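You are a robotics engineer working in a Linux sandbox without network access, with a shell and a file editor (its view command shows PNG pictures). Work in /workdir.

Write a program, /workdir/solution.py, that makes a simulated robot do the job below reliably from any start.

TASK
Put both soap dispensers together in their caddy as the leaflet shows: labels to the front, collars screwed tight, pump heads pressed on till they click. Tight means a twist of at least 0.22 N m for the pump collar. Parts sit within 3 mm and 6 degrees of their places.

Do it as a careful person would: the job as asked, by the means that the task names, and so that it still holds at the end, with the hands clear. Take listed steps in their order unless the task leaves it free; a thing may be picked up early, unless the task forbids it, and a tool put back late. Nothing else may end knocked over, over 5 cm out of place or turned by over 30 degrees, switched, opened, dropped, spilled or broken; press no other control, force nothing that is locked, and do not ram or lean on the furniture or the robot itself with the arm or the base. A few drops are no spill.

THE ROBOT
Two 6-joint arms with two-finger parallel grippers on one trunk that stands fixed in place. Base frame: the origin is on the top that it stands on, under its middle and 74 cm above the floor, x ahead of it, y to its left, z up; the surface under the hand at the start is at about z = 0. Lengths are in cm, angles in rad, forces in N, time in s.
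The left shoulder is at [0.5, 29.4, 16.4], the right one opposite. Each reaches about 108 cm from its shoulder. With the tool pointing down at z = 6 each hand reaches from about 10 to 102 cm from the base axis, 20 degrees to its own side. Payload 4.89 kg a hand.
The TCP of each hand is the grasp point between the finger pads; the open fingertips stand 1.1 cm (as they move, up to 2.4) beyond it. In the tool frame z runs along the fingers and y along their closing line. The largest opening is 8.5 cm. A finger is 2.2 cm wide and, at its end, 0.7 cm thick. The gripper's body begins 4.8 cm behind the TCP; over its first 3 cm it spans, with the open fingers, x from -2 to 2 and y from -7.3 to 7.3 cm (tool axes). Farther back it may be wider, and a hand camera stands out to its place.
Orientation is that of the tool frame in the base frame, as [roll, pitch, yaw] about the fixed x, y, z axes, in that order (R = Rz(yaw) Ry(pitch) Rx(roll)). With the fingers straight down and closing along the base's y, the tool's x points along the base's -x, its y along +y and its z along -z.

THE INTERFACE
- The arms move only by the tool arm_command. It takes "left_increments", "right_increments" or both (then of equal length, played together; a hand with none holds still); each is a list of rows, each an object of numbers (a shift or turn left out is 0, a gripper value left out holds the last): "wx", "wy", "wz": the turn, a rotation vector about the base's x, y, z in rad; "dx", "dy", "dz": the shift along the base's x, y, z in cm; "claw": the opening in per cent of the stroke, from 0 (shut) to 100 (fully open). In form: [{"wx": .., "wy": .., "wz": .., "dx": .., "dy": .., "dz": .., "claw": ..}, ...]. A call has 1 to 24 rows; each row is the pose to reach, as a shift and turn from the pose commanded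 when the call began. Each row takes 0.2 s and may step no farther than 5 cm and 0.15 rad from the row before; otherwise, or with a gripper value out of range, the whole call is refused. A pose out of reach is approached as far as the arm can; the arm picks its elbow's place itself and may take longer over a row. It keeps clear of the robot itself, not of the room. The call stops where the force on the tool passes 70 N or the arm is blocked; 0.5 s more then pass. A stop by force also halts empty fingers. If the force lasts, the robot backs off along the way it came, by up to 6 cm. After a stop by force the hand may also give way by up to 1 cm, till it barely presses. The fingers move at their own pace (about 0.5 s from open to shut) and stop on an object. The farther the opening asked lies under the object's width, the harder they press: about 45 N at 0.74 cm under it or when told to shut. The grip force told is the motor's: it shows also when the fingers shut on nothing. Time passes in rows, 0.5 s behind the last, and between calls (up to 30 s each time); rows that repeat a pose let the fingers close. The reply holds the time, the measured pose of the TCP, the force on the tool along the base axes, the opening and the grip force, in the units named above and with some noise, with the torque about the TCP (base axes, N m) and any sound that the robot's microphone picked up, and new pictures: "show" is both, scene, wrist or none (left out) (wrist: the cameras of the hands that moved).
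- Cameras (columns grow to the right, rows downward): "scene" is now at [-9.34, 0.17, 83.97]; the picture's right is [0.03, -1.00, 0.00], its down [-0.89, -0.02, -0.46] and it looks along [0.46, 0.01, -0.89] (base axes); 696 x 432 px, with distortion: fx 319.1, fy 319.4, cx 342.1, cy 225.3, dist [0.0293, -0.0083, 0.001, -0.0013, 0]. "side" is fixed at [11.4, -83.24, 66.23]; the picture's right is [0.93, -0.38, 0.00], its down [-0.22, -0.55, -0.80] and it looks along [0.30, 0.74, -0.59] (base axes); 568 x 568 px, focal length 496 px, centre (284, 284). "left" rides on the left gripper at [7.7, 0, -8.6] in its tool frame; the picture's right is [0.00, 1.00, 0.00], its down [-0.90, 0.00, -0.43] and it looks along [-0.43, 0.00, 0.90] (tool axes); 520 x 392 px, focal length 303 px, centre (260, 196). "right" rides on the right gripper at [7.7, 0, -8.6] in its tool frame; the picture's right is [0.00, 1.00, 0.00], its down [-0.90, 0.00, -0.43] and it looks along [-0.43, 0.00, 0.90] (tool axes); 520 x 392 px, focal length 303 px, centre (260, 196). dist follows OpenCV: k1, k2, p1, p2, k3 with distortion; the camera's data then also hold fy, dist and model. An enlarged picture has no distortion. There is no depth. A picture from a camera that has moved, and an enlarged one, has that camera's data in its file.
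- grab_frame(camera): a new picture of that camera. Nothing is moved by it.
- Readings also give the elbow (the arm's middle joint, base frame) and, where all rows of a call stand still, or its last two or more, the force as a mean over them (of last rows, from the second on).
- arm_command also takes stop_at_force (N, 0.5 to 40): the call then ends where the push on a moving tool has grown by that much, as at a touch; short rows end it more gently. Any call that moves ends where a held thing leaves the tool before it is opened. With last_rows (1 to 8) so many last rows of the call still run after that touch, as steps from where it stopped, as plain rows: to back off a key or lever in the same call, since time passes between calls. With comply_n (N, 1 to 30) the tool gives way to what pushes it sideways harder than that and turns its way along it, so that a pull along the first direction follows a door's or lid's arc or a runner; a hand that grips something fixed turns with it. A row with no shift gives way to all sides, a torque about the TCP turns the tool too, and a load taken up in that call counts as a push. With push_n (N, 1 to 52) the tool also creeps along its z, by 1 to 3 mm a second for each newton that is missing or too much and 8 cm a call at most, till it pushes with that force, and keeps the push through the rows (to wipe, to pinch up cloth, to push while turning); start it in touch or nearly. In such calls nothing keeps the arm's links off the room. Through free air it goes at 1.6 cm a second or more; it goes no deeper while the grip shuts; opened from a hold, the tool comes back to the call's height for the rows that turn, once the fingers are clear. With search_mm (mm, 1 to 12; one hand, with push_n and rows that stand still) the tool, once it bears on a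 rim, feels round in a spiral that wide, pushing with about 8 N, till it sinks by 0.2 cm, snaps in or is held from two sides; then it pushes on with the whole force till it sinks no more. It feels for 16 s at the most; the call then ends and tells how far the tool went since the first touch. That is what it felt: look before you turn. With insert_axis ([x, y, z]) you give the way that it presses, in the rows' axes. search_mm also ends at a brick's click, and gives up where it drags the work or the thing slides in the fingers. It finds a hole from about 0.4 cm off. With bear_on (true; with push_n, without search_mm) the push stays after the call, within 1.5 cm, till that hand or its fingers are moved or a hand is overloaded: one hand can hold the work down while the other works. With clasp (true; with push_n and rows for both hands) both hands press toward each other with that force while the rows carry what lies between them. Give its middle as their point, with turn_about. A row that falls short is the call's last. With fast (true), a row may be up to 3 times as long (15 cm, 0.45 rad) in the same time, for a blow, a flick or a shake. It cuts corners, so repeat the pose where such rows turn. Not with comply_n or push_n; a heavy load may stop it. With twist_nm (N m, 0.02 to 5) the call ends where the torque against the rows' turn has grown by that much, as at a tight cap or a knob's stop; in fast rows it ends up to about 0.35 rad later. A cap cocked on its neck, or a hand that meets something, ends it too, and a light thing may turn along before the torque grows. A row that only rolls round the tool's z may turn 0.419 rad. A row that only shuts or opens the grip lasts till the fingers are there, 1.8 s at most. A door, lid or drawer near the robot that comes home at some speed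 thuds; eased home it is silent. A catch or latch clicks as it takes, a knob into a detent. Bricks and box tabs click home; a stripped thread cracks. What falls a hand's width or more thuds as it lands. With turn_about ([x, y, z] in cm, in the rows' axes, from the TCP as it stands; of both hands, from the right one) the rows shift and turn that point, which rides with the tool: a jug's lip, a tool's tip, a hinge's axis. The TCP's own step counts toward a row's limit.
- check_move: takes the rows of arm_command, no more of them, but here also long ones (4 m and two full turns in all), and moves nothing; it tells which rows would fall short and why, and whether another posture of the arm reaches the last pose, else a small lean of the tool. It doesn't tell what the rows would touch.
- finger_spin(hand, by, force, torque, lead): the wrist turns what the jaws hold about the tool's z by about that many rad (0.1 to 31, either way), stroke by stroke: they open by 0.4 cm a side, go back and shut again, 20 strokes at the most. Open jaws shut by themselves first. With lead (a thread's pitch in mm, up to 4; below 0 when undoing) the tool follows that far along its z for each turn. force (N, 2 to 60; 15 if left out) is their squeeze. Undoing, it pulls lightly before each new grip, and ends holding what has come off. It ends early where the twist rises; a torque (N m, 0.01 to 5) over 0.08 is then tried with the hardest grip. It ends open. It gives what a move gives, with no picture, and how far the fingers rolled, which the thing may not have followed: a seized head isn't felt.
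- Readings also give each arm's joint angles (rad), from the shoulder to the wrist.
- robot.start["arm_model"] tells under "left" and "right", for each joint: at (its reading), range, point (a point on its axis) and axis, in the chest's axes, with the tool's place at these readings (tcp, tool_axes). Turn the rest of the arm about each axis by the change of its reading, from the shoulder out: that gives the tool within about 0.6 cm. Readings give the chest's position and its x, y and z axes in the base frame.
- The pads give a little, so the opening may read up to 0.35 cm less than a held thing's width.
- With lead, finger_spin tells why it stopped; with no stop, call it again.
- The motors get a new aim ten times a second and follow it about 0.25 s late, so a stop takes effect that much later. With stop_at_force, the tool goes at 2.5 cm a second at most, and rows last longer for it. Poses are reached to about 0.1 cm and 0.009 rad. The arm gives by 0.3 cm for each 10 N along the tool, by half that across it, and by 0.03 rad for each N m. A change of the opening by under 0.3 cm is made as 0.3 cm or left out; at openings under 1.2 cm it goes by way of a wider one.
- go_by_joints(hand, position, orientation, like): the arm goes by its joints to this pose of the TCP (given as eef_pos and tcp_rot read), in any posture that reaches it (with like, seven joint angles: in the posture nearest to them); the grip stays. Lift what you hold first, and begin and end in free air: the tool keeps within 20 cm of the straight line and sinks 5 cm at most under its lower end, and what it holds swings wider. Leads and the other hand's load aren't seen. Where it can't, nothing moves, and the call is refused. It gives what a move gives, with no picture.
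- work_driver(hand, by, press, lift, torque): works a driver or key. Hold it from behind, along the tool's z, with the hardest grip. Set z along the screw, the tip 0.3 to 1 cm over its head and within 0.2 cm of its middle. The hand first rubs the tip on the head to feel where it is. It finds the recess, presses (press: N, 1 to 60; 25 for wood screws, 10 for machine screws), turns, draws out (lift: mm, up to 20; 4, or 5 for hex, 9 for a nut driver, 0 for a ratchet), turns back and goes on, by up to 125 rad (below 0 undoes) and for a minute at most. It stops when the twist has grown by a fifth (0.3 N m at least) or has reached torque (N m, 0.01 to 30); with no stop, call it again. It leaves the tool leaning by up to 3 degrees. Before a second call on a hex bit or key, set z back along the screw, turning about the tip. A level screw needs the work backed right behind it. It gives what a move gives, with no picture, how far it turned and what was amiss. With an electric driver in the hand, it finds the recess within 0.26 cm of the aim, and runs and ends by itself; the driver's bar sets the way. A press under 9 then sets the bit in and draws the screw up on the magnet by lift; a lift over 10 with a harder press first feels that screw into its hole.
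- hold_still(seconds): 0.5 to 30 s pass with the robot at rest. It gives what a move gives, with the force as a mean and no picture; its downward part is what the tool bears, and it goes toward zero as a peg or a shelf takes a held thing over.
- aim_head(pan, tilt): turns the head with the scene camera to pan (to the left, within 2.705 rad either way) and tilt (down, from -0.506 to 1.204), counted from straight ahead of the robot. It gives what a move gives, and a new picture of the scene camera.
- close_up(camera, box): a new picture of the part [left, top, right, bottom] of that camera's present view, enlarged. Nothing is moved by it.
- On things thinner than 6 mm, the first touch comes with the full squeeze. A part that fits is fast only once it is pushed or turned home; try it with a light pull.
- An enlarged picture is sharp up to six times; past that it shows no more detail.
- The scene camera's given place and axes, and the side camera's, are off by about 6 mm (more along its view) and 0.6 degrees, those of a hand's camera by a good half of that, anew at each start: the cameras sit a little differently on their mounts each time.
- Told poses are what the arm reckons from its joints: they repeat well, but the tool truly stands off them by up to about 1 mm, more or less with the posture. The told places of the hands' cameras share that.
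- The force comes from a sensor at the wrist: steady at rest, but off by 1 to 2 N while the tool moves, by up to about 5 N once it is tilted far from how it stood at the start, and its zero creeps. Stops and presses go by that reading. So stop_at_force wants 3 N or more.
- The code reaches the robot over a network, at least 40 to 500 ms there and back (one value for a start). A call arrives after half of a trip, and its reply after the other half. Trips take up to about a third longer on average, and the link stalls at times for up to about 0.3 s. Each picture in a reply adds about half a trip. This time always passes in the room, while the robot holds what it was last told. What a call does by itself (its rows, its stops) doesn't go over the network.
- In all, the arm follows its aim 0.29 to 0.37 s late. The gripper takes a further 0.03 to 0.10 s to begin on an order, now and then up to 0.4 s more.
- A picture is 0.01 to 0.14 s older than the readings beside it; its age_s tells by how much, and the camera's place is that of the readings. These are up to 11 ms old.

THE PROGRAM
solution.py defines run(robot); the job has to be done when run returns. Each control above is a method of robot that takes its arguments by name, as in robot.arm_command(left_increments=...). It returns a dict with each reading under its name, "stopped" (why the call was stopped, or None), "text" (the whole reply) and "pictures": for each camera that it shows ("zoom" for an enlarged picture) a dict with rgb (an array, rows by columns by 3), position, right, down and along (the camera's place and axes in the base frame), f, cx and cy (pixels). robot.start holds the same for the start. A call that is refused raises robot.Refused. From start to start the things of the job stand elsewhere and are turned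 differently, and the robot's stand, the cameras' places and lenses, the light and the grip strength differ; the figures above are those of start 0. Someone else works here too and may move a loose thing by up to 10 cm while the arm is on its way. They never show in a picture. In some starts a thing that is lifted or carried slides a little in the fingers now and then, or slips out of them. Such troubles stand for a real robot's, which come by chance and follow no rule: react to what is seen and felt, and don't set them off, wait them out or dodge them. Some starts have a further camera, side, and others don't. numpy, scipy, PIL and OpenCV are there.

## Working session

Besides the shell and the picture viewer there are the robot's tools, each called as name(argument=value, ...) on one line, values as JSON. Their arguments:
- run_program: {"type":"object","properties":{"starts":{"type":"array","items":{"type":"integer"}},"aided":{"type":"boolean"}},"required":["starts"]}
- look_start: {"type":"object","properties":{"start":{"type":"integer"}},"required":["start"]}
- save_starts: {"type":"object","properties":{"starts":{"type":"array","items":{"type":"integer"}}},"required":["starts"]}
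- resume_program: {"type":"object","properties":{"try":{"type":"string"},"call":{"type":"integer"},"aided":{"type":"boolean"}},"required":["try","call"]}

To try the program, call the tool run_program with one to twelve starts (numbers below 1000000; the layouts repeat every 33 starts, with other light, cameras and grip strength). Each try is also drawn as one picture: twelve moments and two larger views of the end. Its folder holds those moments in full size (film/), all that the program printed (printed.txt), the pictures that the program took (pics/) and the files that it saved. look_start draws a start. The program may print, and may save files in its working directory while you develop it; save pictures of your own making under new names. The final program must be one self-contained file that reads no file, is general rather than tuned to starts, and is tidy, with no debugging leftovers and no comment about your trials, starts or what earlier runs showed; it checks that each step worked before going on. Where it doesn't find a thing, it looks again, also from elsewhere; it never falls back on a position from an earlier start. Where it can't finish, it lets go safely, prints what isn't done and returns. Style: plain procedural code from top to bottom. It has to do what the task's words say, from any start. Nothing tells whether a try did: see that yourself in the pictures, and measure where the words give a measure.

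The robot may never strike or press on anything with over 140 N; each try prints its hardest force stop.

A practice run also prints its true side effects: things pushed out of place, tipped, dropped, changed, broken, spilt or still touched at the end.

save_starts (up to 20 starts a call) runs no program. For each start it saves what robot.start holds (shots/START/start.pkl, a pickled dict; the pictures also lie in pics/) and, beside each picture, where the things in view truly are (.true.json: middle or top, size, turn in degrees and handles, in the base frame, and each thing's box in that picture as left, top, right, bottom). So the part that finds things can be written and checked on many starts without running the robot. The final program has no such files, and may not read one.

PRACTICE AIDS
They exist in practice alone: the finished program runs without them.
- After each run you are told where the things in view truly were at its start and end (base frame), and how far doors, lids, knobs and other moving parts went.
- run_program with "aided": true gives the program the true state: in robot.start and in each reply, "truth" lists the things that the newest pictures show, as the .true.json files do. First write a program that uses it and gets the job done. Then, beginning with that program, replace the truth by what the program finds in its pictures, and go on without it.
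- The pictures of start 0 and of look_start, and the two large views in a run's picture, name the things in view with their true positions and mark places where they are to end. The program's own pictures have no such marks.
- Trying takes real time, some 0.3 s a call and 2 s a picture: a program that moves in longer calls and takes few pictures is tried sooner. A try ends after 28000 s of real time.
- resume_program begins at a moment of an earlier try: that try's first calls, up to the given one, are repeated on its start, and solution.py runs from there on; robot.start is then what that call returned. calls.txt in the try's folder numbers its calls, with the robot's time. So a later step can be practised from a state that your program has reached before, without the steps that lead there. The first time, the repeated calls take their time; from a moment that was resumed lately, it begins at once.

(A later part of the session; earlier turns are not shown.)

run_program(starts=[5,8,9,16,24,26,28,32], aided=true)

```text
start 5: the program ran to its end; ended at 319 s after 187 calls; force stops 0; side effects: none; picture: runs/023_start5/film.png
truly, at the start (base frame, cm): soap caddy middle [32.9, 13.5, 1.8], turned -108.0 degrees; hand soap bottle middle [21.8, 58.2, 2.7], turned 91.0 degrees; neck seal middle [29.0, 40.5, 1.4], turned 88.0 degrees; pump insert middle [43.5, -5.5, 8.1], turned -90.0 degrees; stem sleeve middle [21.0, -18.5, 0.6], turned -82.0 degrees; dish soap bottle middle [19.6, 40.0, 6.1], turned 143.0 degrees; neck seal middle [42.8, 24.6, 0.4], turned -3.0 degrees; pump insert middle [43.5, -14.5, 8.1], turned -90.0 degrees; stem sleeve middle [19.4, 6.7, 0.6], turned 151.0 degrees; pump collar middle [28.0, -2.0, 2.0], turned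 -90.0 degrees; pump head middle [34.6, -5.5, 2.1], turned -90.0 degrees; pump collar middle [28.0, -18.0, 2.0], turned -90.0 degrees; pump head middle [34.6, -14.5, 2.1], turned -90.0 degrees; leaflet middle [57.8, 14.2, 13.3], turned -92.0 degrees; bottle board middle [32.8, 40.6, 0.7], turned -83.0 degrees; pump board middle [36.0, -10.0, 5.7], turned -90.0 degrees
truly, at the end (base frame, cm): soap caddy middle [32.9, 13.5, 1.8], turned -108.0 degrees; hand soap bottle middle [34.2, 17.9, 6.5], turned -107.0 degrees; neck seal middle [29.0, 40.5, 1.4], turned 88.0 degrees; pump insert middle [43.5, -5.5, 8.1], turned -90.0 degrees; stem sleeve middle [21.0, -18.5, 0.6], turned -82.0 degrees; dish soap bottle middle [31.6, 9.1, 6.5], turned -108.0 degrees; neck seal middle [42.8, 24.6, 0.4], turned -3.0 degrees; pump insert middle [43.5, -14.5, 8.1], turned -90.0 degrees; stem sleeve middle [19.4, 6.7, 0.6], turned 151.0 degrees; pump collar middle [28.0, -2.0, 2.0], turned -90.0 degrees; pump head middle [34.6, -5.5, 2.1], turned -90.0 degrees; pump collar middle [28.0, -18.0, 2.0], turned -90.0 degrees; pump head middle [34.6, -14.5, 2.1], turned -90.0 degrees; bottle board middle [32.8, 40.6, 0.7], turned -83.0 degrees; leaflet middle [57.8, 14.2, 13.3], turned -92.0 degrees; pump board middle [36.0, -10.0, 5.7], turned -90.0 degrees

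start 8: the program ran to its end; ended at 304 s after 174 calls; force stops 0; side effects: none; picture: runs/023_start8/film.png
truly, at the start (base frame, cm): soap caddy middle [35.6, 9.3, 1.8], turned -72.0 degrees; hand soap bottle middle [15.2, 27.6, 2.7], turned -91.0 degrees; neck seal middle [16.9, 13.9, 0.4], turned -179.0 degrees; pump insert middle [43.5, -10.5, 8.1], turned -90.0 degrees; stem sleeve middle [50.7, -14.3, 0.6], turned -161.0 degrees; dish soap bottle middle [20.6, 43.0, 5.7], turned -73.0 degrees; neck seal middle [24.8, 3.1, 0.4], turned 137.0 degrees; pump insert middle [43.5, -19.5, 8.1], turned -90.0 degrees; stem sleeve middle [39.5, -9.0, 1.6], turned 179.0 degrees; pump collar middle [28.0, -7.0, 2.0], turned -90.0 degrees; pump head middle [34.7, -10.5, 2.1], turned -90.0 degrees; pump collar middle [28.0, -23.0, 2.0], turned -90.0 degrees; pump head middle [34.7, -19.5, 2.1], turned -90.0 degrees; leaflet middle [57.0, 10.0, 13.3], turned -90.0 degrees; napkin middle [37.3, -43.3, 2.7], its own corners [[41.1, -43.1, 0.6], [45.0, -49.4, 2.5], [28.7, -56.2, 0.7], [29.4, -31.4, 4.4]], 36% lying open; linen basket middle [37.0, -45.5, 3.3], turned -90.0 degrees
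truly, at the end (base frame, cm): soap caddy middle [35.6, 9.3, 1.8], turned -72.0 degrees; hand soap bottle middle [34.2, 13.7, 6.5], turned -73.0 degrees; neck seal middle [16.9, 13.9, 0.4], turned -179.0 degrees; pump insert middle [43.5, -10.5, 8.1], turned -90.0 degrees; stem sleeve middle [50.7, -14.3, 0.6], turned -161.0 degrees; dish soap bottle middle [37.0, 4.9, 6.5], turned -73.0 degrees; neck seal middle [24.8, 3.1, 0.4], turned 137.0 degrees; pump insert middle [43.5, -19.5, 8.1], turned -90.0 degrees; stem sleeve middle [39.5, -9.0, 1.6], turned 179.0 degrees; pump collar middle [28.0, -7.0, 2.0], turned -90.0 degrees; pump head middle [34.7, -10.5, 2.1], turned -90.0 degrees; pump collar middle [28.0, -23.0, 2.0], turned -90.0 degrees; pump head middle [34.7, -19.5, 2.1], turned -90.0 degrees; pump board middle [36.0, -15.0, 5.7], turned -90.0 degrees; leaflet middle [57.0, 10.0, 13.3], turned -90.0 degrees; bottle board middle [33.6, 32.4, 0.7], turned -93.0 degrees

start 9: the program ran to its end; ended at 326 s after 185 calls; force stops 0; side effects: none; picture: runs/023_start9/film.png
truly, at the start (base frame, cm): soap caddy middle [33.4, 0.4, 1.8], turned -83.0 degrees; hand soap bottle middle [22.7, 41.9, 2.7], turned 16.0 degrees; neck seal middle [20.6, 20.2, 0.4], turned -2.0 degrees; pump insert middle [43.5, -20.5, 8.1], turned -90.0 degrees; stem sleeve middle [22.2, -15.8, 0.6], turned -17.0 degrees; dish soap bottle middle [34.8, 20.1, 6.7], turned 9.0 degrees; neck seal middle [54.0, 26.4, 0.4], turned 83.0 degrees; pump insert middle [43.5, -29.5, 8.1], turned -90.0 degrees; stem sleeve middle [21.9, -5.1, 0.6], turned 57.0 degrees; pump collar middle [29.5, -15.8, 2.0], turned -14.0 degrees; pump head middle [34.7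, -20.5, 2.1], turned -90.0 degrees; pump collar middle [28.0, -33.0, 2.0], turned -90.0 degrees; pump head middle [34.7, -29.5, 2.1], turned -90.0 degrees; leaflet middle [59.4, 0.5, 13.3], turned -87.0 degrees; bottle board middle [35.0, 24.0, 0.7], turned -90.0 degrees; pump board middle [36.0, -25.0, 5.7], turned -90.0 degrees
truly, at the end (base frame, cm): soap caddy middle [33.4, 0.4, 1.8], turned -83.0 degrees; hand soap bottle middle [32.9, 5.0, 6.5], turned -83.0 degrees; neck seal middle [20.6, 20.2, 0.4], turned -2.0 degrees; pump insert middle [43.5, -20.5, 8.1], turned -90.0 degrees; stem sleeve middle [22.2, -15.8, 0.6], turned -17.0 degrees; dish soap bottle middle [33.9, -4.1, 6.5], turned -83.0 degrees; neck seal middle [54.0, 26.4, 0.4], turned 83.0 degrees; pump insert middle [43.5, -29.5, 8.1], turned -90.0 degrees; stem sleeve middle [21.9, -5.1, 0.6], turned 57.0 degrees; pump collar middle [29.5, -15.8, 2.0], turned -14.0 degrees; pump head middle [34.7, -20.5, 2.1], turned -90.0 degrees; pump collar middle [28.0, -33.0, 2.0], turned -90.0 degrees; pump head middle [34.7, -29.5, 2.1], turned -90.0 degrees; bottle board middle [35.0, 24.0, 0.7], turned -90.0 degrees; leaflet middle [59.4, 0.5, 13.3], turned -87.0 degrees; pump board middle [36.0, -25.0, 5.7], turned -90.0 degrees
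167 s: the amber bottle cannot be reached

start 16: the program ran to its end; ended at 261 s after 155 calls; force stops 0; side effects: none; picture: runs/023_start16/film.png
truly, at the start (base frame, cm): soap caddy middle [35.7, 9.1, 1.8], turned -96.0 degrees; hand soap bottle middle [28.0, 52.7, 2.7], turned -178.0 degrees; neck seal middle [11.3, 23.2, 0.4], turned -174.0 degrees; pump insert middle [43.5, -10.5, 8.1], turned -90.0 degrees; stem sleeve middle [26.5, 20.5, 0.6], turned 33.0 degrees; dish soap bottle middle [48.8, 39.7, 5.7], turned 110.0 degrees; neck seal middle [40.8, 24.5, 1.4], turned 11.0 degrees; pump insert middle [43.5, -19.5, 8.1], turned -90.0 degrees; stem sleeve middle [55.2, -22.6, 0.6], turned 11.0 degrees; pump collar middle [26.7, -8.2, 2.0], turned -126.0 degrees; pump head middle [36.2, -10.5, 2.1], turned 93.0 degrees; pump collar middle [28.0, -23.0, 2.0], turned -90.0 degrees; pump head middle [34.7, -19.5, 2.1], turned -90.0 degrees; leaflet middle [60.9, 8.6, 13.3], turned -83.0 degrees; pump board middle [36.0, -15.0, 5.7], turned -90.0 degrees; bottle board middle [33.6, 34.7, 0.7], turned -92.0 degrees
truly, at the end (base frame, cm): soap caddy middle [35.7, 9.1, 1.8], turned -96.0 degrees; hand soap bottle middle [36.1, 13.6, 6.5], turned -97.0 degrees; neck seal middle [11.3, 23.2, 0.4], turned -174.0 degrees; pump insert middle [43.5, -10.5, 8.1], turned -90.0 degrees; stem sleeve middle [26.5, 20.5, 0.6], turned 33.0 degrees; dish soap bottle middle [35.2, 4.4, 6.5], turned -96.0 degrees; neck seal middle [40.8, 24.5, 1.4], turned 11.0 degrees; pump insert middle [43.5, -19.5, 8.1], turned -90.0 degrees; stem sleeve middle [55.2, -22.6, 0.6], turned 11.0 degrees; pump collar middle [26.7, -8.2, 2.0], turned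 -126.0 degrees; pump head middle [36.2, -10.5, 2.1], turned 93.0 degrees; pump collar middle [28.0, -23.0, 2.0], turned -90.0 degrees; pump head middle [34.7, -19.5, 2.1], turned -90.0 degrees; bottle board middle [33.6, 34.7, 0.7], turned -92.0 degrees; leaflet middle [60.9, 8.6, 13.3], turned -83.0 degrees; pump board middle [36.0, -15.0, 5.7], turned -90.0 degrees

start 24: the program ran to its end; ended at 206 s after 133 calls; force stops 0; side effects: none; picture: runs/023_start24/film.png
truly, at the start (base frame, cm): soap caddy middle [34.0, -1.7, 1.8], turned -91.0 degrees; hand soap bottle middle [21.0, 16.0, 5.7], turned 2.0 degrees; neck seal middle [30.6, 31.1, 1.4], turned -84.0 degrees; pump insert middle [41.0, -19.1, 8.1], turned -86.0 degrees; stem sleeve middle [41.6, -6.3, 0.6], turned -66.0 degrees; dish soap bottle middle [21.7, 40.8, 2.7], turned 15.0 degrees; neck seal middle [41.0, 23.5, 1.4], turned 55.0 degrees; pump insert middle [41.6, -28.1, 8.1], turned -86.0 degrees; stem sleeve middle [48.3, -28.2, 0.6], turned -43.0 degrees; pump collar middle [25.3, -16.6, 2.0], turned -86.0 degrees; pump head middle [32.2, -19.7, 2.1], turned -86.0 degrees; pump collar middle [26.3, -32.6, 2.0], turned -86.0 degrees; pump head middle [32.8, -28.7, 2.1], turned -86.0 degrees; leaflet middle [60.8, 0.2, 13.3], turned -88.0 degrees; pump board middle [33.8, -24.1, 5.7], turned -86.0 degrees; bottle board middle [32.9, 25.2, 0.7], turned -80.0 degrees
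truly, at the end (base frame, cm): soap caddy middle [34.0, -1.7, 1.8], turned -91.0 degrees; hand soap bottle middle [34.0, 3.0, 6.5], turned -91.0 degrees; neck seal middle [30.6, 31.1, 1.4], turned -84.0 degrees; pump insert middle [41.0, -19.1, 8.1], turned -86.0 degrees; stem sleeve middle [41.6, -6.3, 0.6], turned -66.0 degrees; dish soap bottle middle [21.7, 40.8, 2.7], turned 15.0 degrees; neck seal middle [41.0, 23.5, 1.4], turned 55.0 degrees; pump insert middle [41.6, -28.1, 8.1], turned -86.0 degrees; stem sleeve middle [48.3, -28.2, 0.6], turned -43.0 degrees; pump collar middle [25.3, -16.6, 2.0], turned -86.0 degrees; pump head middle [32.2, -19.7, 2.1], turned -86.0 degrees; pump collar middle [26.3, -32.6, 2.0], turned -86.0 degrees; pump head middle [32.8, -28.7, 2.1], turned -86.0 degrees; bottle board middle [32.9, 25.2, 0.7], turned -80.0 degrees; napkin middle [37.3, -53.3, 2.7], its own corners [[41.1, -53.1, 0.6], [45.0, -59.4, 2.5], [28.7, -66.2, 0.7], [29.4, -41.4, 4.4]], 36% lying open; linen basket middle [37.0, -55.5, 3.3], turned -90.0 degrees
160 s: the green bottle cannot be reached
185 s: the green bottle cannot be reached
197 s: the green bottle cannot be reached
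206 s: the green bottle cannot be reached

start 26: the program ran to its end; ended at 245 s after 144 calls; force stops 0; side effects: none; picture: runs/023_start26/film.png
truly, at the start (base frame, cm): soap caddy middle [31.8, 9.2, 1.8], turned -79.0 degrees; hand soap bottle middle [22.0, 28.4, 6.2], turned -25.0 degrees; neck seal middle [36.3, 56.0, 0.4], turned 81.0 degrees; pump insert middle [43.5, -10.5, 8.1], turned -90.0 degrees; stem sleeve middle [19.8, 3.5, 0.6], turned -172.0 degrees; dish soap bottle middle [45.2, 52.3, 2.7], turned 169.0 degrees; neck seal middle [15.9, 14.3, 0.4], turned 118.0 degrees; pump insert middle [43.5, -19.5, 8.1], turned -90.0 degrees; stem sleeve middle [43.8, -1.1, 0.6], turned 102.0 degrees; pump collar middle [28.0, -7.0, 2.0], turned -90.0 degrees; pump head middle [34.2, -10.1, 2.1], turned -18.0 degrees; pump collar middle [28.0, -23.0, 2.0], turned -90.0 degrees; pump head middle [34.7, -19.5, 2.1], turned -90.0 degrees; leaflet middle [57.0, 10.0, 13.3], turned -90.0 degrees; napkin middle [37.3, -43.3, 2.7], its own corners [[41.1, -43.1, 0.6], [45.0, -49.4, 2.5], [28.7, -56.2, 0.7], [29.4, -31.4, 4.4]], 36% lying open; linen basket middle [37.0, -45.5, 3.3], turned -90.0 degrees
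truly, at the end (base frame, cm): soap caddy middle [31.8, 9.2, 1.8], turned -79.0 degrees; hand soap bottle middle [30.9, 13.8, 6.5], turned -78.0 degrees; neck seal middle [36.3, 56.0, 0.4], turned 81.0 degrees; pump insert middle [43.5, -10.5, 8.1], turned -90.0 degrees; stem sleeve middle [19.8, 3.5, 0.6], turned -172.0 degrees; dish soap bottle middle [32.7, 4.7, 6.5], turned -78.0 degrees; neck seal middle [15.9, 14.3, 0.4], turned 118.0 degrees; pump insert middle [43.5, -19.5, 8.1], turned -90.0 degrees; stem sleeve middle [43.8, -1.1, 0.6], turned 102.0 degrees; pump collar middle [28.0, -7.0, 2.0], turned -90.0 degrees; pump head middle [34.2, -10.1, 2.1], turned -18.0 degrees; pump collar middle [28.0, -23.0, 2.0], turned -90.0 degrees; pump head middle [34.7, -19.5, 2.1], turned -90.0 degrees; pump board middle [36.0, -15.0, 5.7], turned -90.0 degrees; leaflet middle [57.0, 10.0, 13.3], turned -90.0 degrees; bottle board middle [35.1, 32.7, 0.7], turned -89.0 degrees

start 28: the program ran to its end; ended at 309 s after 169 calls; force stops 0; side effects: soap dishes is still touched; picture: runs/023_start28/film.png
truly, at the start (base frame, cm): soap caddy middle [28.3, -4.4, 1.8], turned -107.0 degrees; hand soap bottle middle [15.3, 1.2, 5.7], turned -160.0 degrees; neck seal middle [13.2, 8.3, 0.4], turned 162.0 degrees; pump insert middle [37.3, -25.3, 8.1], turned -94.0 degrees; stem sleeve middle [39.6, -14.3, 0.6], turned -103.0 degrees; dish soap bottle middle [49.9, 25.5, 2.7], turned -101.0 degrees; neck seal middle [23.2, 29.5, 1.0], turned -180.0 degrees; pump insert middle [36.8, -34.2, 8.1], turned -94.0 degrees; stem sleeve middle [11.1, -16.7, 0.6], turned 154.0 degrees; pump collar middle [22.1, -20.8, 2.0], turned -94.0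 degrees; pump head middle [28.5, -24.7, 2.1], turned -94.0 degrees; pump collar middle [19.0, -37.5, 2.0], turned 16.0 degrees; pump head middle [27.9, -33.7, 2.1], turned -94.0 degrees; leaflet middle [52.0, -5.0, 13.3], turned -90.0 degrees; napkin middle [32.3, -58.3, 2.7], its own corners [[36.1, -58.1, 0.6], [40.0, -64.4, 2.5], [23.7, -71.2, 0.7], [24.4, -46.4, 4.4]], 36% lying open; linen basket middle [32.0, -60.5, 3.3], turned -90.0 degrees
truly, at the end (base frame, cm): soap caddy middle [28.3, -4.4, 1.8], turned -107.0 degrees; hand soap bottle middle [29.7, 0.0, 6.5], turned -107.0 degrees; neck seal middle [13.2, 8.3, 0.4], turned 162.0 degrees; pump insert middle [37.3, -25.3, 8.1], turned -94.0 degrees; stem sleeve middle [39.6, -14.3, 0.6], turned -103.0 degrees; dish soap bottle middle [43.7, 31.4, 8.7], turned 31.0 degrees; neck seal middle [23.2, 29.5, 1.0], turned -180.0 degrees; pump insert middle [36.8, -34.2, 8.1], turned -94.0 degrees; stem sleeve middle [11.1, -16.7, 0.6], turned 154.0 degrees; pump collar middle [22.1, -20.8, 2.0], turned -94.0 degrees; pump head middle [28.5, -24.7, 2.1], turned -94.0 degrees; pump collar middle [19.0, -37.5, 2.0], turned 16.0 degrees; pump head middle [27.9, -33.7, 2.1], turned -94.0 degrees; bottle board middle [30.0, 19.0, 0.7], turned -90.0 degrees; leaflet middle [52.0, -5.0, 13.3], turned -90.0 degrees; napkin middle [32.3, -58.3, 2.7], its own corners [[36.1, -58.1, 0.6], [40.0, -64.4, 2.5], [23.7, -71.2, 0.7], [24.4, -46.4, 4.4]], 36% lying open
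178 s: the fingers missed the green bottle
189 s: the green bottle is not where it was seen
308 s: no clear way was found
309 s: no clear way was found

start 32: the program ran to its end; ended at 268 s after 136 calls; force stops 0; side effects: none; picture: runs/023_start32/film.png
truly, at the start (base frame, cm): soap caddy middle [34.4, 15.8, 1.8], turned -90.0 degrees; hand soap bottle middle [23.1, 25.1, 5.7], turned 81.0 degrees; neck seal middle [31.7, 45.5, 1.4], turned 8.0 degrees; pump insert middle [43.5, -5.5, 8.1], turned -90.0 degrees; stem sleeve middle [32.2, -0.6, 1.6], turned 133.0 degrees; dish soap bottle middle [19.1, 57.1, 2.7], turned -65.0 degrees; neck seal middle [43.1, 51.4, 1.0], turned 100.0 degrees; pump insert middle [43.5, -14.5, 8.1], turned -90.0 degrees; stem sleeve middle [25.4, 13.6, 0.6], turned -139.0 degrees; pump collar middle [28.0, -2.0, 2.0], turned -90.0 degrees; pump head middle [34.7, -5.5, 2.1], turned -90.0 degrees; pump collar middle [26.5, -19.7, 2.0], turned 1.0 degrees; pump head middle [34.7, -14.5, 2.1], turned -90.0 degrees; leaflet middle [60.8, 14.1, 13.3], turned -101.0 degrees; pump board middle [36.0, -10.0, 5.7], turned -90.0 degrees; bottle board middle [33.9, 41.1, 0.7], turned -82.0 degrees
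truly, at the end (base frame, cm): soap caddy middle [34.4, 15.8, 1.8], turned -90.0 degrees; hand soap bottle middle [34.4, 20.3, 6.5], turned -91.0 degrees; neck seal middle [31.7, 45.5, 1.4], turned 8.0 degrees; pump insert middle [43.5, -5.5, 8.1], turned -90.0 degrees; stem sleeve middle [32.2, -0.6, 1.6], turned 133.0 degrees; dish soap bottle middle [34.3, 11.2, 6.5], turned -90.0 degrees; neck seal middle [43.1, 51.4, 1.0], turned 100.0 degrees; pump insert middle [43.5, -14.5, 8.1], turned -90.0 degrees; stem sleeve middle [25.4, 13.6, 0.6], turned -139.0 degrees; pump collar middle [28.0, -2.0, 2.0], turned -90.0 degrees; pump head middle [34.7, -5.5, 2.1], turned -90.0 degrees; pump collar middle [26.5, -19.7, 2.0], turned 1.0 degrees; pump head middle [34.7, -14.5, 2.1], turned -90.0 degrees; pump board middle [36.0, -10.0, 5.7], turned -90.0 degrees; leaflet middle [60.8, 14.1, 13.3], turned -101.0 degrees; bottle board middle [33.9, 41.1, 0.7], turned -82.0 degrees
```

```bash
cd /workdir; for s in 24 9; do echo "=== $s"; awk '/===== install/{c++} c>=1' runs/023_start$s/log.txt | cut -c1-250 | grep -v 'close_up' | awk '/cannot be reached/{n++} n<1 || s==9' s=$s | tail -n +12 | head -90; done
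```

```text
=== 24
    recognise amber bottle 0.48 at[21.02 16.01  0.  ] tilt0.0 yaw-89 err[ 0.02  0.01 -0.05] truetilt0 dyaw-1
    label True [ 3.59  0.   -0.77 -1.9 ] amber bottle 0.48 at[21.02 16.01  0.  ] tilt0.0 yaw-89 err[ 0.02  0.01 -0.05] truetilt0 dyaw-1
72 108s L travel<hover_over<grasp<fetch n2  p[21.15 15.97 16.59] tilt0 yaw92 gap7.43 g0 F[ 0.3  0.3 -0.3]  
    plan 2 left cost-1.7 gap7.4 directTrue nearTrue p[21.02 16.01  7.52] z[ 0.  0. -1.] y[-1.   -0.02 -0.  ]
73 113s L feel<grasp<fetch<install n19 {'stop_at_force': 8} p[20.96 16.01  7.52] tilt0 yaw92 gap7.43 g0 F[ 0.2  0.  -0.2]  
74 114s L set_gap<take_hold<grasp<fetch n1  p[20.95 16.02  7.55] tilt0 yaw91 gap5.40 g35 F[0.1 0.8 0.7]  
75 115s L glide<rise<lift<fetch n2  p[20.93 16.01 10.71] tilt0 yaw91 gap5.40 g35 F[-0.1  0.4 -1.8]  
76 117s L glide<lift<fetch<install n2  p[20.9  16.05 14.68] tilt0 yaw91 gap5.40 g35 F[ 0.6  0.6 -2.4]  
78 121s L travel<reach_one<put_on<install n18  p[34.18  4.96 18.19] tilt1 yaw-1 gap5.40 g36 F[-0.1  0.4 -1.6]  
    grip [ 0.02 -0.07  8.22] axis [-0.  0. -1.] amber bottle 0.47 at[34.22  4.93  9.97] tilt0.3 yaw179 err[-0.    0.02  0.12] truetilt0 dyaw0
    seat True [0.47, 0.56] caddy 0.41 at[33.97 -1.65  0.  ] tilt0.0 yaw179 err[-0.03  0.05  0.  ] truetilt0 dyaw-0
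81 123s L glide<put_on<install n1  p[34.03  2.95 14.49] tilt0 yaw-1 gap5.40 g36 F[ 0.6  0.4 -1.1]  
82 124s L glide<put_on<install n1  p[34.03  2.97 12.56] tilt0 yaw-2 gap5.40 g36 F[ 0.2  0.3 -2. ]  
83 129s L feel<put_on<install n20 {'stop_at_force': 5} p[34.11  3.01  9.71] tilt0 yaw-1 gap5.40 g35 F[ 0.3  0.8 -1.3]  
84 131s L feel<put_on<install n6 {'stop_at_force': 5} p[33.97  3.01  9.08] tilt0 yaw-1 gap5.40 g36 F[ 0.4  0.  -0.2] STOP stopped in row 6 (left hand): touch 
85 132s L set_gap<let_go<install n1  p[33.97  3.01  9.07] tilt0 yaw-1 gap6.64 g0 F[ 0.1 -0.1 -0.7]  
86 133s L glide<rise<install n3  p[33.99  2.99 15.16] tilt0 yaw-1 gap6.64 g0 F[ 1.   0.3 -0.8]  
88 135s L travel<reach_one<is_home<install n5  p[26.05  3.14 21.95] tilt0 yaw-1 gap8.51 g0 F[ 0.5  0.9 -0.4]  
    label True [4.61 0.   0.   0.  ] amber bottle 0.49 at[34.    2.97  0.8 ] tilt0.0 yaw178 err[ 0.   -0.03 -0.05] truetilt0 dyaw-1
    home True [-0.05  0.02 -0.  ] amber bottle 0.49 at[34.    2.97  0.8 ] tilt0.0 yaw178 err[ 0.   -0.03 -0.05] truetilt0 dyaw-1
## 135 s: the bottle is fitted (amber bottle)
===== install [('bottle', 'green bottle')] call 89 cpu 33 real 246
91 138s L travel<reach_one<inspect<grasp n8  p[17.67 27.93 20.3 ] tilt37 yaw4 gap8.51 g0 F[-2.2  1.4  0.9]  
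94 144s L travel<reach_one<inspect<grasp n19  p[33.16 30.61 18.56] tilt55 yaw-120 gap8.51 g0 F[-2.5  2.1  0.9]  
    recognise green bottle 0.62 at[23.05 35.31  2.66] tilt90.0 yaw-111 err[-0.13 -0.03 -0.04] truetilt90 dyaw-36
    label True [ 9.28 -1.37  0.   -1.47] green bottle 0.62 at[23.05 35.31  2.66] tilt90.0 yaw69 err[-0.13 -0.03 -0.04] truetilt90 dyaw144
97 151s L park<travel<hover_over<grasp n20  p[46.38 12.94 63.27] tilt35 yaw-55 gap8.51 g0 F[ 1.4  0.3 -1.3]  
98 154s L park<travel<hover_over<grasp n10  p[35.88  9.8  94.  ] tilt85 yaw-29 gap8.51 g0 F[ 1.   1.4 -0.3]  
99 R CHECK travel<hover_over<grasp<fetch 16 right hand would fall short: row 15, 16 (row 15: the arm would meet the other arm; short by 1.6 cm and 0.0 rad; no clear posture r
101 156s L park<travel<hover_over<grasp n5  p[23.    1.55 93.98] tilt85 yaw-50 gap8.51 g0 F[2.6 1.2 0.5]  
102 R CHECK travel<hover_over<grasp<fetch 16 right hand would fall short: row 15, 16 (row 15: the arm would meet the other arm; short by 0.9 cm and 0.0 rad; no clear posture r
103 R CHECK travel<hover_over<grasp<fetch 16 right hand would fall short: row 15, 16 (row 15: the arm would meet the other arm; short by 0.9 cm and 0.0 rad; no clear posture r
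105 160s L park<travel<hover_over<grasp n5  p[35.91  9.74 93.99] tilt85 yaw-29 gap8.51 g0 F[2.  1.9 0. ]  
106 R CHECK travel<hover_over<grasp<fetch 16 right hand would fall short: row 15, 16 (row 15: the arm would meet the other arm; short by 1.6 cm and 0.0 rad; no clear posture r
107 R CHECK travel<hover_over<grasp<fetch 16 right hand would fall short: row 16 (row 16: the arm would meet the robot's body; short by 0.8 cm and 0.0 rad; no clear posture re
108 R CHECK travel<hover_over<grasp<fetch 16 right hand would fall short: row 16 (row 16: the arm would meet the robot's body; short by 0.8 cm and 0.0 rad; no clear posture re
=== 9
    plan 2 left cost-1.4 gap7.4 directTrue nearTrue p[34.71 20.19  8.52] z[ 0. -0. -1.] y[-0.14  0.99 -0.  ]
70 113s L feel<grasp<fetch<install n20 {'stop_at_force': 8} p[34.72 20.2   8.54] tilt0 yaw9 gap7.44 g0 F[-0.7  0.   0.4]  
71 114s L set_gap<take_hold<grasp<fetch n1  p[34.71 20.2   8.57] tilt0 yaw9 gap5.39 g34 F[-1.3  0.3  1. ]  
72 115s L glide<rise<lift<fetch n2  p[34.66 20.2  11.75] tilt0 yaw9 gap5.39 g34 F[-0.4 -0.2 -1.5]  
73 116s L glide<lift<fetch<install n2  p[34.65 20.2  15.75] tilt0 yaw9 gap5.39 g34 F[-0.7  0.4 -1.6]  
75 121s L travel<reach_one<put_on<install n18  p[35.98 -3.87 18.21] tilt0 yaw-83 gap5.39 g34 F[-0.5  0.4 -1.6]  
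    grip [-0.03  0.06  7.57] axis [ 0.01 -0.   -1.  ] green bottle 0.46 at[36.03 -3.86 10.64] tilt0.1 yaw-173 err[ 0.03  0.05 -0.01] truetilt0 dyaw-0
    seat True [0.46, 0.54] caddy 0.56 at[33.32  0.51 -0.  ] tilt0.0 yaw-173 err[-0.08  0.11 -0.  ] truetilt0 dyaw-0
78 123s L glide<put_on<install n2  p[33.85 -4.05 13.82] tilt0 yaw-83 gap5.39 g34 F[-0.6  0.4 -1.1]  
79 124s L glide<put_on<install n1  p[33.79 -4.06 11.87] tilt0 yaw-83 gap5.39 g33 F[-0.9  0.8 -1.2]  
80 129s L feel<put_on<install n20 {'stop_at_force': 5} p[33.84 -4.09  9.08] tilt1 yaw-83 gap5.39 g33 F[-0.6  0.1 -1.3]  
81 131s L feel<put_on<install n6 {'stop_at_force': 5} p[33.83 -4.05  8.36] tilt0 yaw-83 gap5.39 g34 F[-0.8  1.1  3.5]  
82 133s L set_gap<let_go<install n1  p[33.82 -4.05  8.36] tilt0 yaw-83 gap6.63 g0 F[-1.2  0.   0.4]  
83 134s L glide<rise<install n3  p[33.8  -4.06 14.18] tilt0 yaw-83 gap6.63 g0 F[-0.5  0.4 -0.2]  
85 138s L travel<reach_one<is_home<install n16  p[25.96 -4.98 21.95] tilt0 yaw7 gap8.53 g0 F[-0.3  0.3 -0.1]  
    label True [4.5 0.  0.  0. ] green bottle 0.48 at[33.84 -4.01  0.8 ] tilt0.0 yaw-172 err[-0.07  0.09 -0.05] truetilt0 dyaw1
    home True [-0.02  0.04 -0.  ] green bottle 0.48 at[33.84 -4.01  0.8 ] tilt0.0 yaw-172 err[-0.07  0.09 -0.05] truetilt0 dyaw1
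## 138 s: the bottle is fitted (green bottle)
===== install [('bottle', 'amber bottle')] call 86 cpu 31 real 263
88 142s L travel<reach_one<inspect<grasp n10  p[19.03 28.16 21.89] tilt37 yaw4 gap8.53 g0 F[-0.2 -1.9  0.7]  
91 148s L travel<reach_one<inspect<grasp n19  p[34.6  30.87 20.18] tilt55 yaw-120 gap8.53 g0 F[ 0.  -4.5 -1.1]  
    recognise amber bottle 0.45 at[24.23 36.58  2.66] tilt90.0 yaw-173 err[-0.12  0.09 -0.04] truetilt90 dyaw-99
    label True [ 8.88 -1.27  0.   -1.36] amber bottle 0.45 at[24.23 36.58  2.66] tilt90.0 yaw7 err[-0.12  0.09 -0.04] truetilt90 dyaw81
94 156s L park<travel<hover_over<grasp n20  p[47.28  9.09 73.13] tilt55 yaw-52 gap8.53 g0 F[-5.2  1.3  2.8]  
95 158s L park<travel<hover_over<grasp n7  p[35.82  9.69 94.02] tilt85 yaw-32 gap8.53 g0 F[-6.8  0.1  3.4]  
96 R CHECK travel<hover_over<grasp<fetch 16 right hand would fall short: row 16 (row 16: the arm would meet the robot's body; short by 1.3 cm and 0.0 rad; no clear posture re
97 R CHECK travel<hover_over<grasp<fetch 16 right hand would fall short: row 16 (row 16: the arm would meet the robot's body; short by 1.3 cm and 0.0 rad; no clear posture re
99 164s R travel<hover_over<grasp<fetch n20  p[42.36 24.47 27.13] tilt25 yaw87 gap7.41 g0 F[-0.8  1.  -1.8]  
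100 167s R travel<hover_over<grasp<fetch n9  p[23.56 38.79 10.93] tilt30 yaw107 gap7.41 g0 F[-0.8  0.7 -2.2]  
    plan 1 right cost30.3 gap7.4 directFalse nearFalse p[22.26 43.03  3.11] z[-0.15  0.48 -0.87] y[-0.96 -0.29  0.  ]
    recognise amber bottle 0.36 at[24.38 36.61  2.66] tilt90.0 yaw76 err[-0.04  0.1  -0.04] truetilt90 dyaw150
    label True [13.25 -1.21  0.   -1.66] amber bottle 0.36 at[24.38 36.61  2.66] tilt90.0 yaw76 err[-0.04  0.1  -0.04] truetilt90 dyaw150
102 R CHECK travel<hover_over<grasp<fetch 5 right hand would fall short: row 5 (row 5: the arm would meet the robot's body; short by 1.0 cm and 0.0 rad; no clear posture reac
103 R CHECK travel<hover_over<grasp<fetch 17 right hand would fall short: row 17 (row 17: the arm would meet the robot's body; short by 1.0 cm and 0.0 rad; no clear posture re
## 167 s: the amber bottle cannot be reached
105 176s R park<travel<reach_one<inspect n20  p[ 57.43 -13.31  36.69] tilt14 yaw48 gap8.53 g0 F[-1.2  0.6 -1. ]  
106 179s R park<travel<reach_one<inspect n11  p[ 40.   -45.89  42.01] tilt0 yaw0 gap8.53 g0 F[-0.2  0.1 -0.4]  
108 184s L travel<reach_one<inspect<grasp n20  p[21.19 26.92 24.74] tilt32 yaw3 gap8.53 g0 F[-0.3 -1.7  0.5]  
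109 185s L travel<reach_one<inspect<grasp n2  p[18.78 29.25 20.27] tilt37 yaw4 gap8.53 g0 F[ 0.5 -2.1  0.3]  
112 190s L travel<reach_one<inspect<grasp n19  p[34.24 31.78 18.6 ] tilt55 yaw-120 gap8.53 g0 F[ 1.1 -4.9 -0.5]  
    recognise amber bottle 0.44 at[24.21 36.59  2.66] tilt90.0 yaw44 err[-0.09  0.1  -0.04] truetilt90 dyaw118
    label True [ 9.81 -1.42  0.   -1.72] amber bottle 0.44 at[24.21 36.59  2.66] tilt90.0 yaw44 err[-0.09  0.1  -0.04] truetilt90 dyaw118
115 197s L park<travel<hover_over<grasp n19  p[40.92 28.01 53.98] tilt0 yaw-0 gap8.53 g0 F[-0.5  0.2  0.2]  
117 203s R travel<hover_over<grasp<fetch n20  p[45.05 23.16 20.92] tilt24 yaw84 gap7.41 g0 F[-1.1  1.1 -1.6]  
118 205s R travel<hover_over<grasp<fetch n8  p[23.56 38.71 10.91] tilt30 yaw106 gap7.41 g0 F[-1.2  0.7 -2.1]  
    plan 1 right cost30.3 gap7.4 directFalse nearFalse p[22.3  43.05  3.11] z[-0.14  0.48 -0.87] y[-0.96 -0.28  0.  ]
    recognise amber bottle 0.35 at[24.36 36.62  2.66] tilt90.0 yaw8 err[-0.04  0.1  -0.04] truetilt90 dyaw82
    label True [13.65 -1.31  0.   -1.82] amber bottle 0.35 at[24.36 36.62  2.66] tilt90.0 yaw8 err[-0.04  0.1  -0.04] truetilt90 dyaw82
121 209s R travel<hover_over<grasp<fetch n2  p[23.69 38.78 10.91] tilt30 yaw108 gap7.41 g0 F[-1.6  0.7 -2.1]  
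    plan 1 right cost28.2 gap7.4 directFalse nearTrue p[22.33 43.04  3.11] z[-0.15  0.48 -0.87] y[-0.95 -0.3   0.  ]
122 214s R feel<grasp<fetch<install n19 {'stop_at_force': 8} p[22.35 42.99  3.08] tilt30 yaw108 gap7.41 g0 F[-1.5  0.8 -2.4]  
123 215s R set_gap<take_hold<grasp<fetch n1  p[22.36 42.98  3.11] tilt30 yaw108 gap5.39 g35 F[-1.5  1.3 -1.3]  
124 216s R glide<rise<lift<fetch n1  p[22.31 43.04  4.09] tilt30 yaw108 gap5.39 g34 F[-0.9  1.2 -3.6]  
125 217s R glide<lift<fetch<install n2  p[22.95 41.13  7.56] tilt30 yaw108 gap5.39 g35 F[-1.4  0.9 -4.2]  
    grip [ 5.93  0.02 -3.03] axis [-0.86 -0.    0.51] amber bottle 0.35 at[24.97 34.79  7.18] tilt90.2 yaw56 err[-0.04  0.18 -0.04] truetilt90 dyaw129
128 223s R travel<reach_one<set_down<fetch n18  p[20.96  3.95  6.34] tilt30 yaw90 gap5.39 g34 F[-2.   1.  -3.5]  
129 227s R feel<set_down<fetch<install n15 {'stop_at_force': 4} p[21.08  4.06  3.18] tilt31 yaw90 gap5.39 g35 F[-2.   0.9 -3.6] STOP stopped in row 15 (right hand): touch 
130 228s R set_gap<let_go<set_down<fetch n1  p[21.08  4.05  3.19] tilt31 yaw90 gap6.63 g0 F[-2.1  0.9 -2.3]  
131 230s R glide<set_down<fetch<install n3  p[21.    0.94  8.33] tilt31 yaw90 gap6.63 g0 F[-1.6  1.1 -2.7]  
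133 234s R travel<reach_one<inspect<grasp n17  p[16.16 -1.85 23.81] tilt14 yaw1 gap8.53 g0 F[-0.8  0.4 -1. ]  
136 239s R travel<reach_one<inspect<grasp n15  p[30.32 -0.21 22.63] tilt35 yaw-102 gap8.53 g0 F[-1.5  0.9 -2.4]  
    recognise amber bottle 0.54 at[20.94 -2.74  2.66] tilt90.0 yaw-41 err[-0.06  0.01 -0.04] truetilt90 dyaw50
    label True [11.64 -1.    0.   -1.41] amber bottle 0.54 at[20.94 -2.74  2.66] tilt90.0 yaw-41 err[-0.06  0.01 -0.04] truetilt90 dyaw50
139 246s R park<travel<hover_over<grasp n16  p[ 39.93 -46.02  41.99] tilt0 yaw0 gap8.53 g0 F[-0.1  0.5  0. ]  
141 250s L travel<hover_over<grasp<fetch n17  p[21.06  9.05 10.96] tilt30 yaw-91 gap7.44 g0 F[-1.3  1.2 -0.3]  
    plan 1 left cost11.7 gap7.4 directFalse nearFalse p[21.07  4.51  3.11] z[-0.01 -0.5  -0.87] y[ 1.   -0.02 -0.  ]
    recognise amber bottle 0.43 at[20.95 -2.71  2.66] tilt90.0 yaw78 err[-0.06  0.04 -0.04] truetilt90 dyaw169
    label True [16.07 -0.99  0.   -1.42] amber bottle 0.43 at[20.95 -2.71  2.66] tilt90.0 yaw78 err[-0.06  0.04 -0.04] truetilt90 dyaw169
144 254s L travel<hover_over<grasp<fetch n2  p[21.19  8.96 10.87] tilt30 yaw-91 gap7.44 g0 F[-1.1  1.2 -0.2]  
    plan 1 left cost10.2 gap7.4 directFalse nearTrue p[21.06  4.55  3.11] z[-0.01 -0.5  -0.87] y[ 1.   -0.02 -0.  ]
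145 259s L feel<grasp<fetch<install n20 {'stop_at_force': 8} p[21.08  4.58  3.14] tilt30 yaw-91 gap7.44 g0 F[-1.2  1.2  0.1]  
146 260s L set_gap<take_hold<grasp<fetch n1  p[21.08  4.59  3.16] tilt30 yaw-91 gap5.39 g34 F[-1.9  2.1  0.9]  
147 261s L glide<rise<lift<fetch n1  p[21.05  4.62  4.05] tilt30 yaw-91 gap5.39 g34 F[-1.7  0.8 -1.8]  
148 262s L glide<lift<fetch<install n2  p[21.08  6.58  7.54] tilt30 yaw-91 gap5.39 g34 F[-1.2  0.7 -2. ]  
    grip [-6.07  0.07  4.04] axis [ 0.87  0.   -0.5 ] amber bottle 0.17 at[21.03 -0.7   7.11] tilt90.6 yaw94 err[ 0.02  0.05 -0.04] truetilt90 dyaw-175
151 270s L travel<reach_one<set_down<fetch n20  p[18.65  3.45 25.34] tilt54 yaw-19 gap5.39 g34 F[ 1.6 -3.6 -5.5]  
152 272s L travel<reach_one<set_down<fetch n6  p[18.46  2.96 10.55] tilt60 yaw-0 gap5.39 g34 F[ 1.2 -3.5 -5.6]  
153 276s L feel<set_down<fetch<install n15 {'stop_at_force': 4} p[18.49  2.93  7.49] tilt60 yaw-0 gap5.39 g34 F[ 1.1 -4.3 -2.9] STOP stopped in row 15 (left hand): touch 
154 277s L set_gap<let_go<set_down<fetch n1  p[18.5   2.93  7.48] tilt60 yaw-0 gap6.63 g0 F[ 1.4 -4.2 -3.3]  
155 278s L glide<set_down<fetch<install n3  p[23.73  2.95 10.41] tilt60 yaw-0 gap6.63 g0 F[ 1.4 -4.6 -3.6]  
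157 281s L travel<reach_one<inspect<grasp n6  p[30.22  2.92 24.39] tilt51 yaw0 gap8.53 g0 F[ 0.9 -2.9 -3. ]  
160 284s L travel<reach_one<inspect<grasp n8  p[16.61 11.23 26.3 ] tilt25 yaw-5 gap8.53 g0 F[-0.5 -0.1 -1. ]  
    recognise amber bottle 0.49 at[17.48  2.96 -0.  ] tilt0.0 yaw-0 err[-0.02  0.06 -0.05] truetilt0 dyaw-0
    label True [ 2.44 -1.53  0.    0.  ] amber bottle 0.49 at[17.48  2.96 -0.  ] tilt0.0 yaw-0 err[-0.02  0.06 -0.05] truetilt0 dyaw-0
163 290s L travel<hover_over<grasp<fetch n20  p[17.78  5.35 21.88] tilt5 yaw-145 gap7.44 g0 F[-0.4  1.1 -0.2]  
164 292s L travel<hover_over<grasp<fetch n6  p[17.47  2.95 16.46] tilt0 yaw179 gap7.44 g0 F[-0.5  0.4  0.5]  
    plan 2 left cost0.3 gap7.4 directTrue nearFalse p[17.48  2.96  7.51] z[-0. -0. -1.] y[-0.01 -1.    0.  ]
    recognise amber bottle 0.48 at[17.48  2.96 -0.  ] tilt0.0 yaw-1 err[-0.02  0.06 -0.05] truetilt0 dyaw-1
    label True [ 4.77 -1.53  0.    0.  ] amber bottle 0.48 at[17.48  2.96 -0.  ] tilt0.0 yaw-1 err[-0.02  0.06 -0.05] truetilt0 dyaw-1
167 294s L travel<hover_over<grasp<fetch n2  p[17.46  2.96 16.47] tilt0 yaw180 gap7.44 g0 F[-0.5  0.5  0.6]  
```

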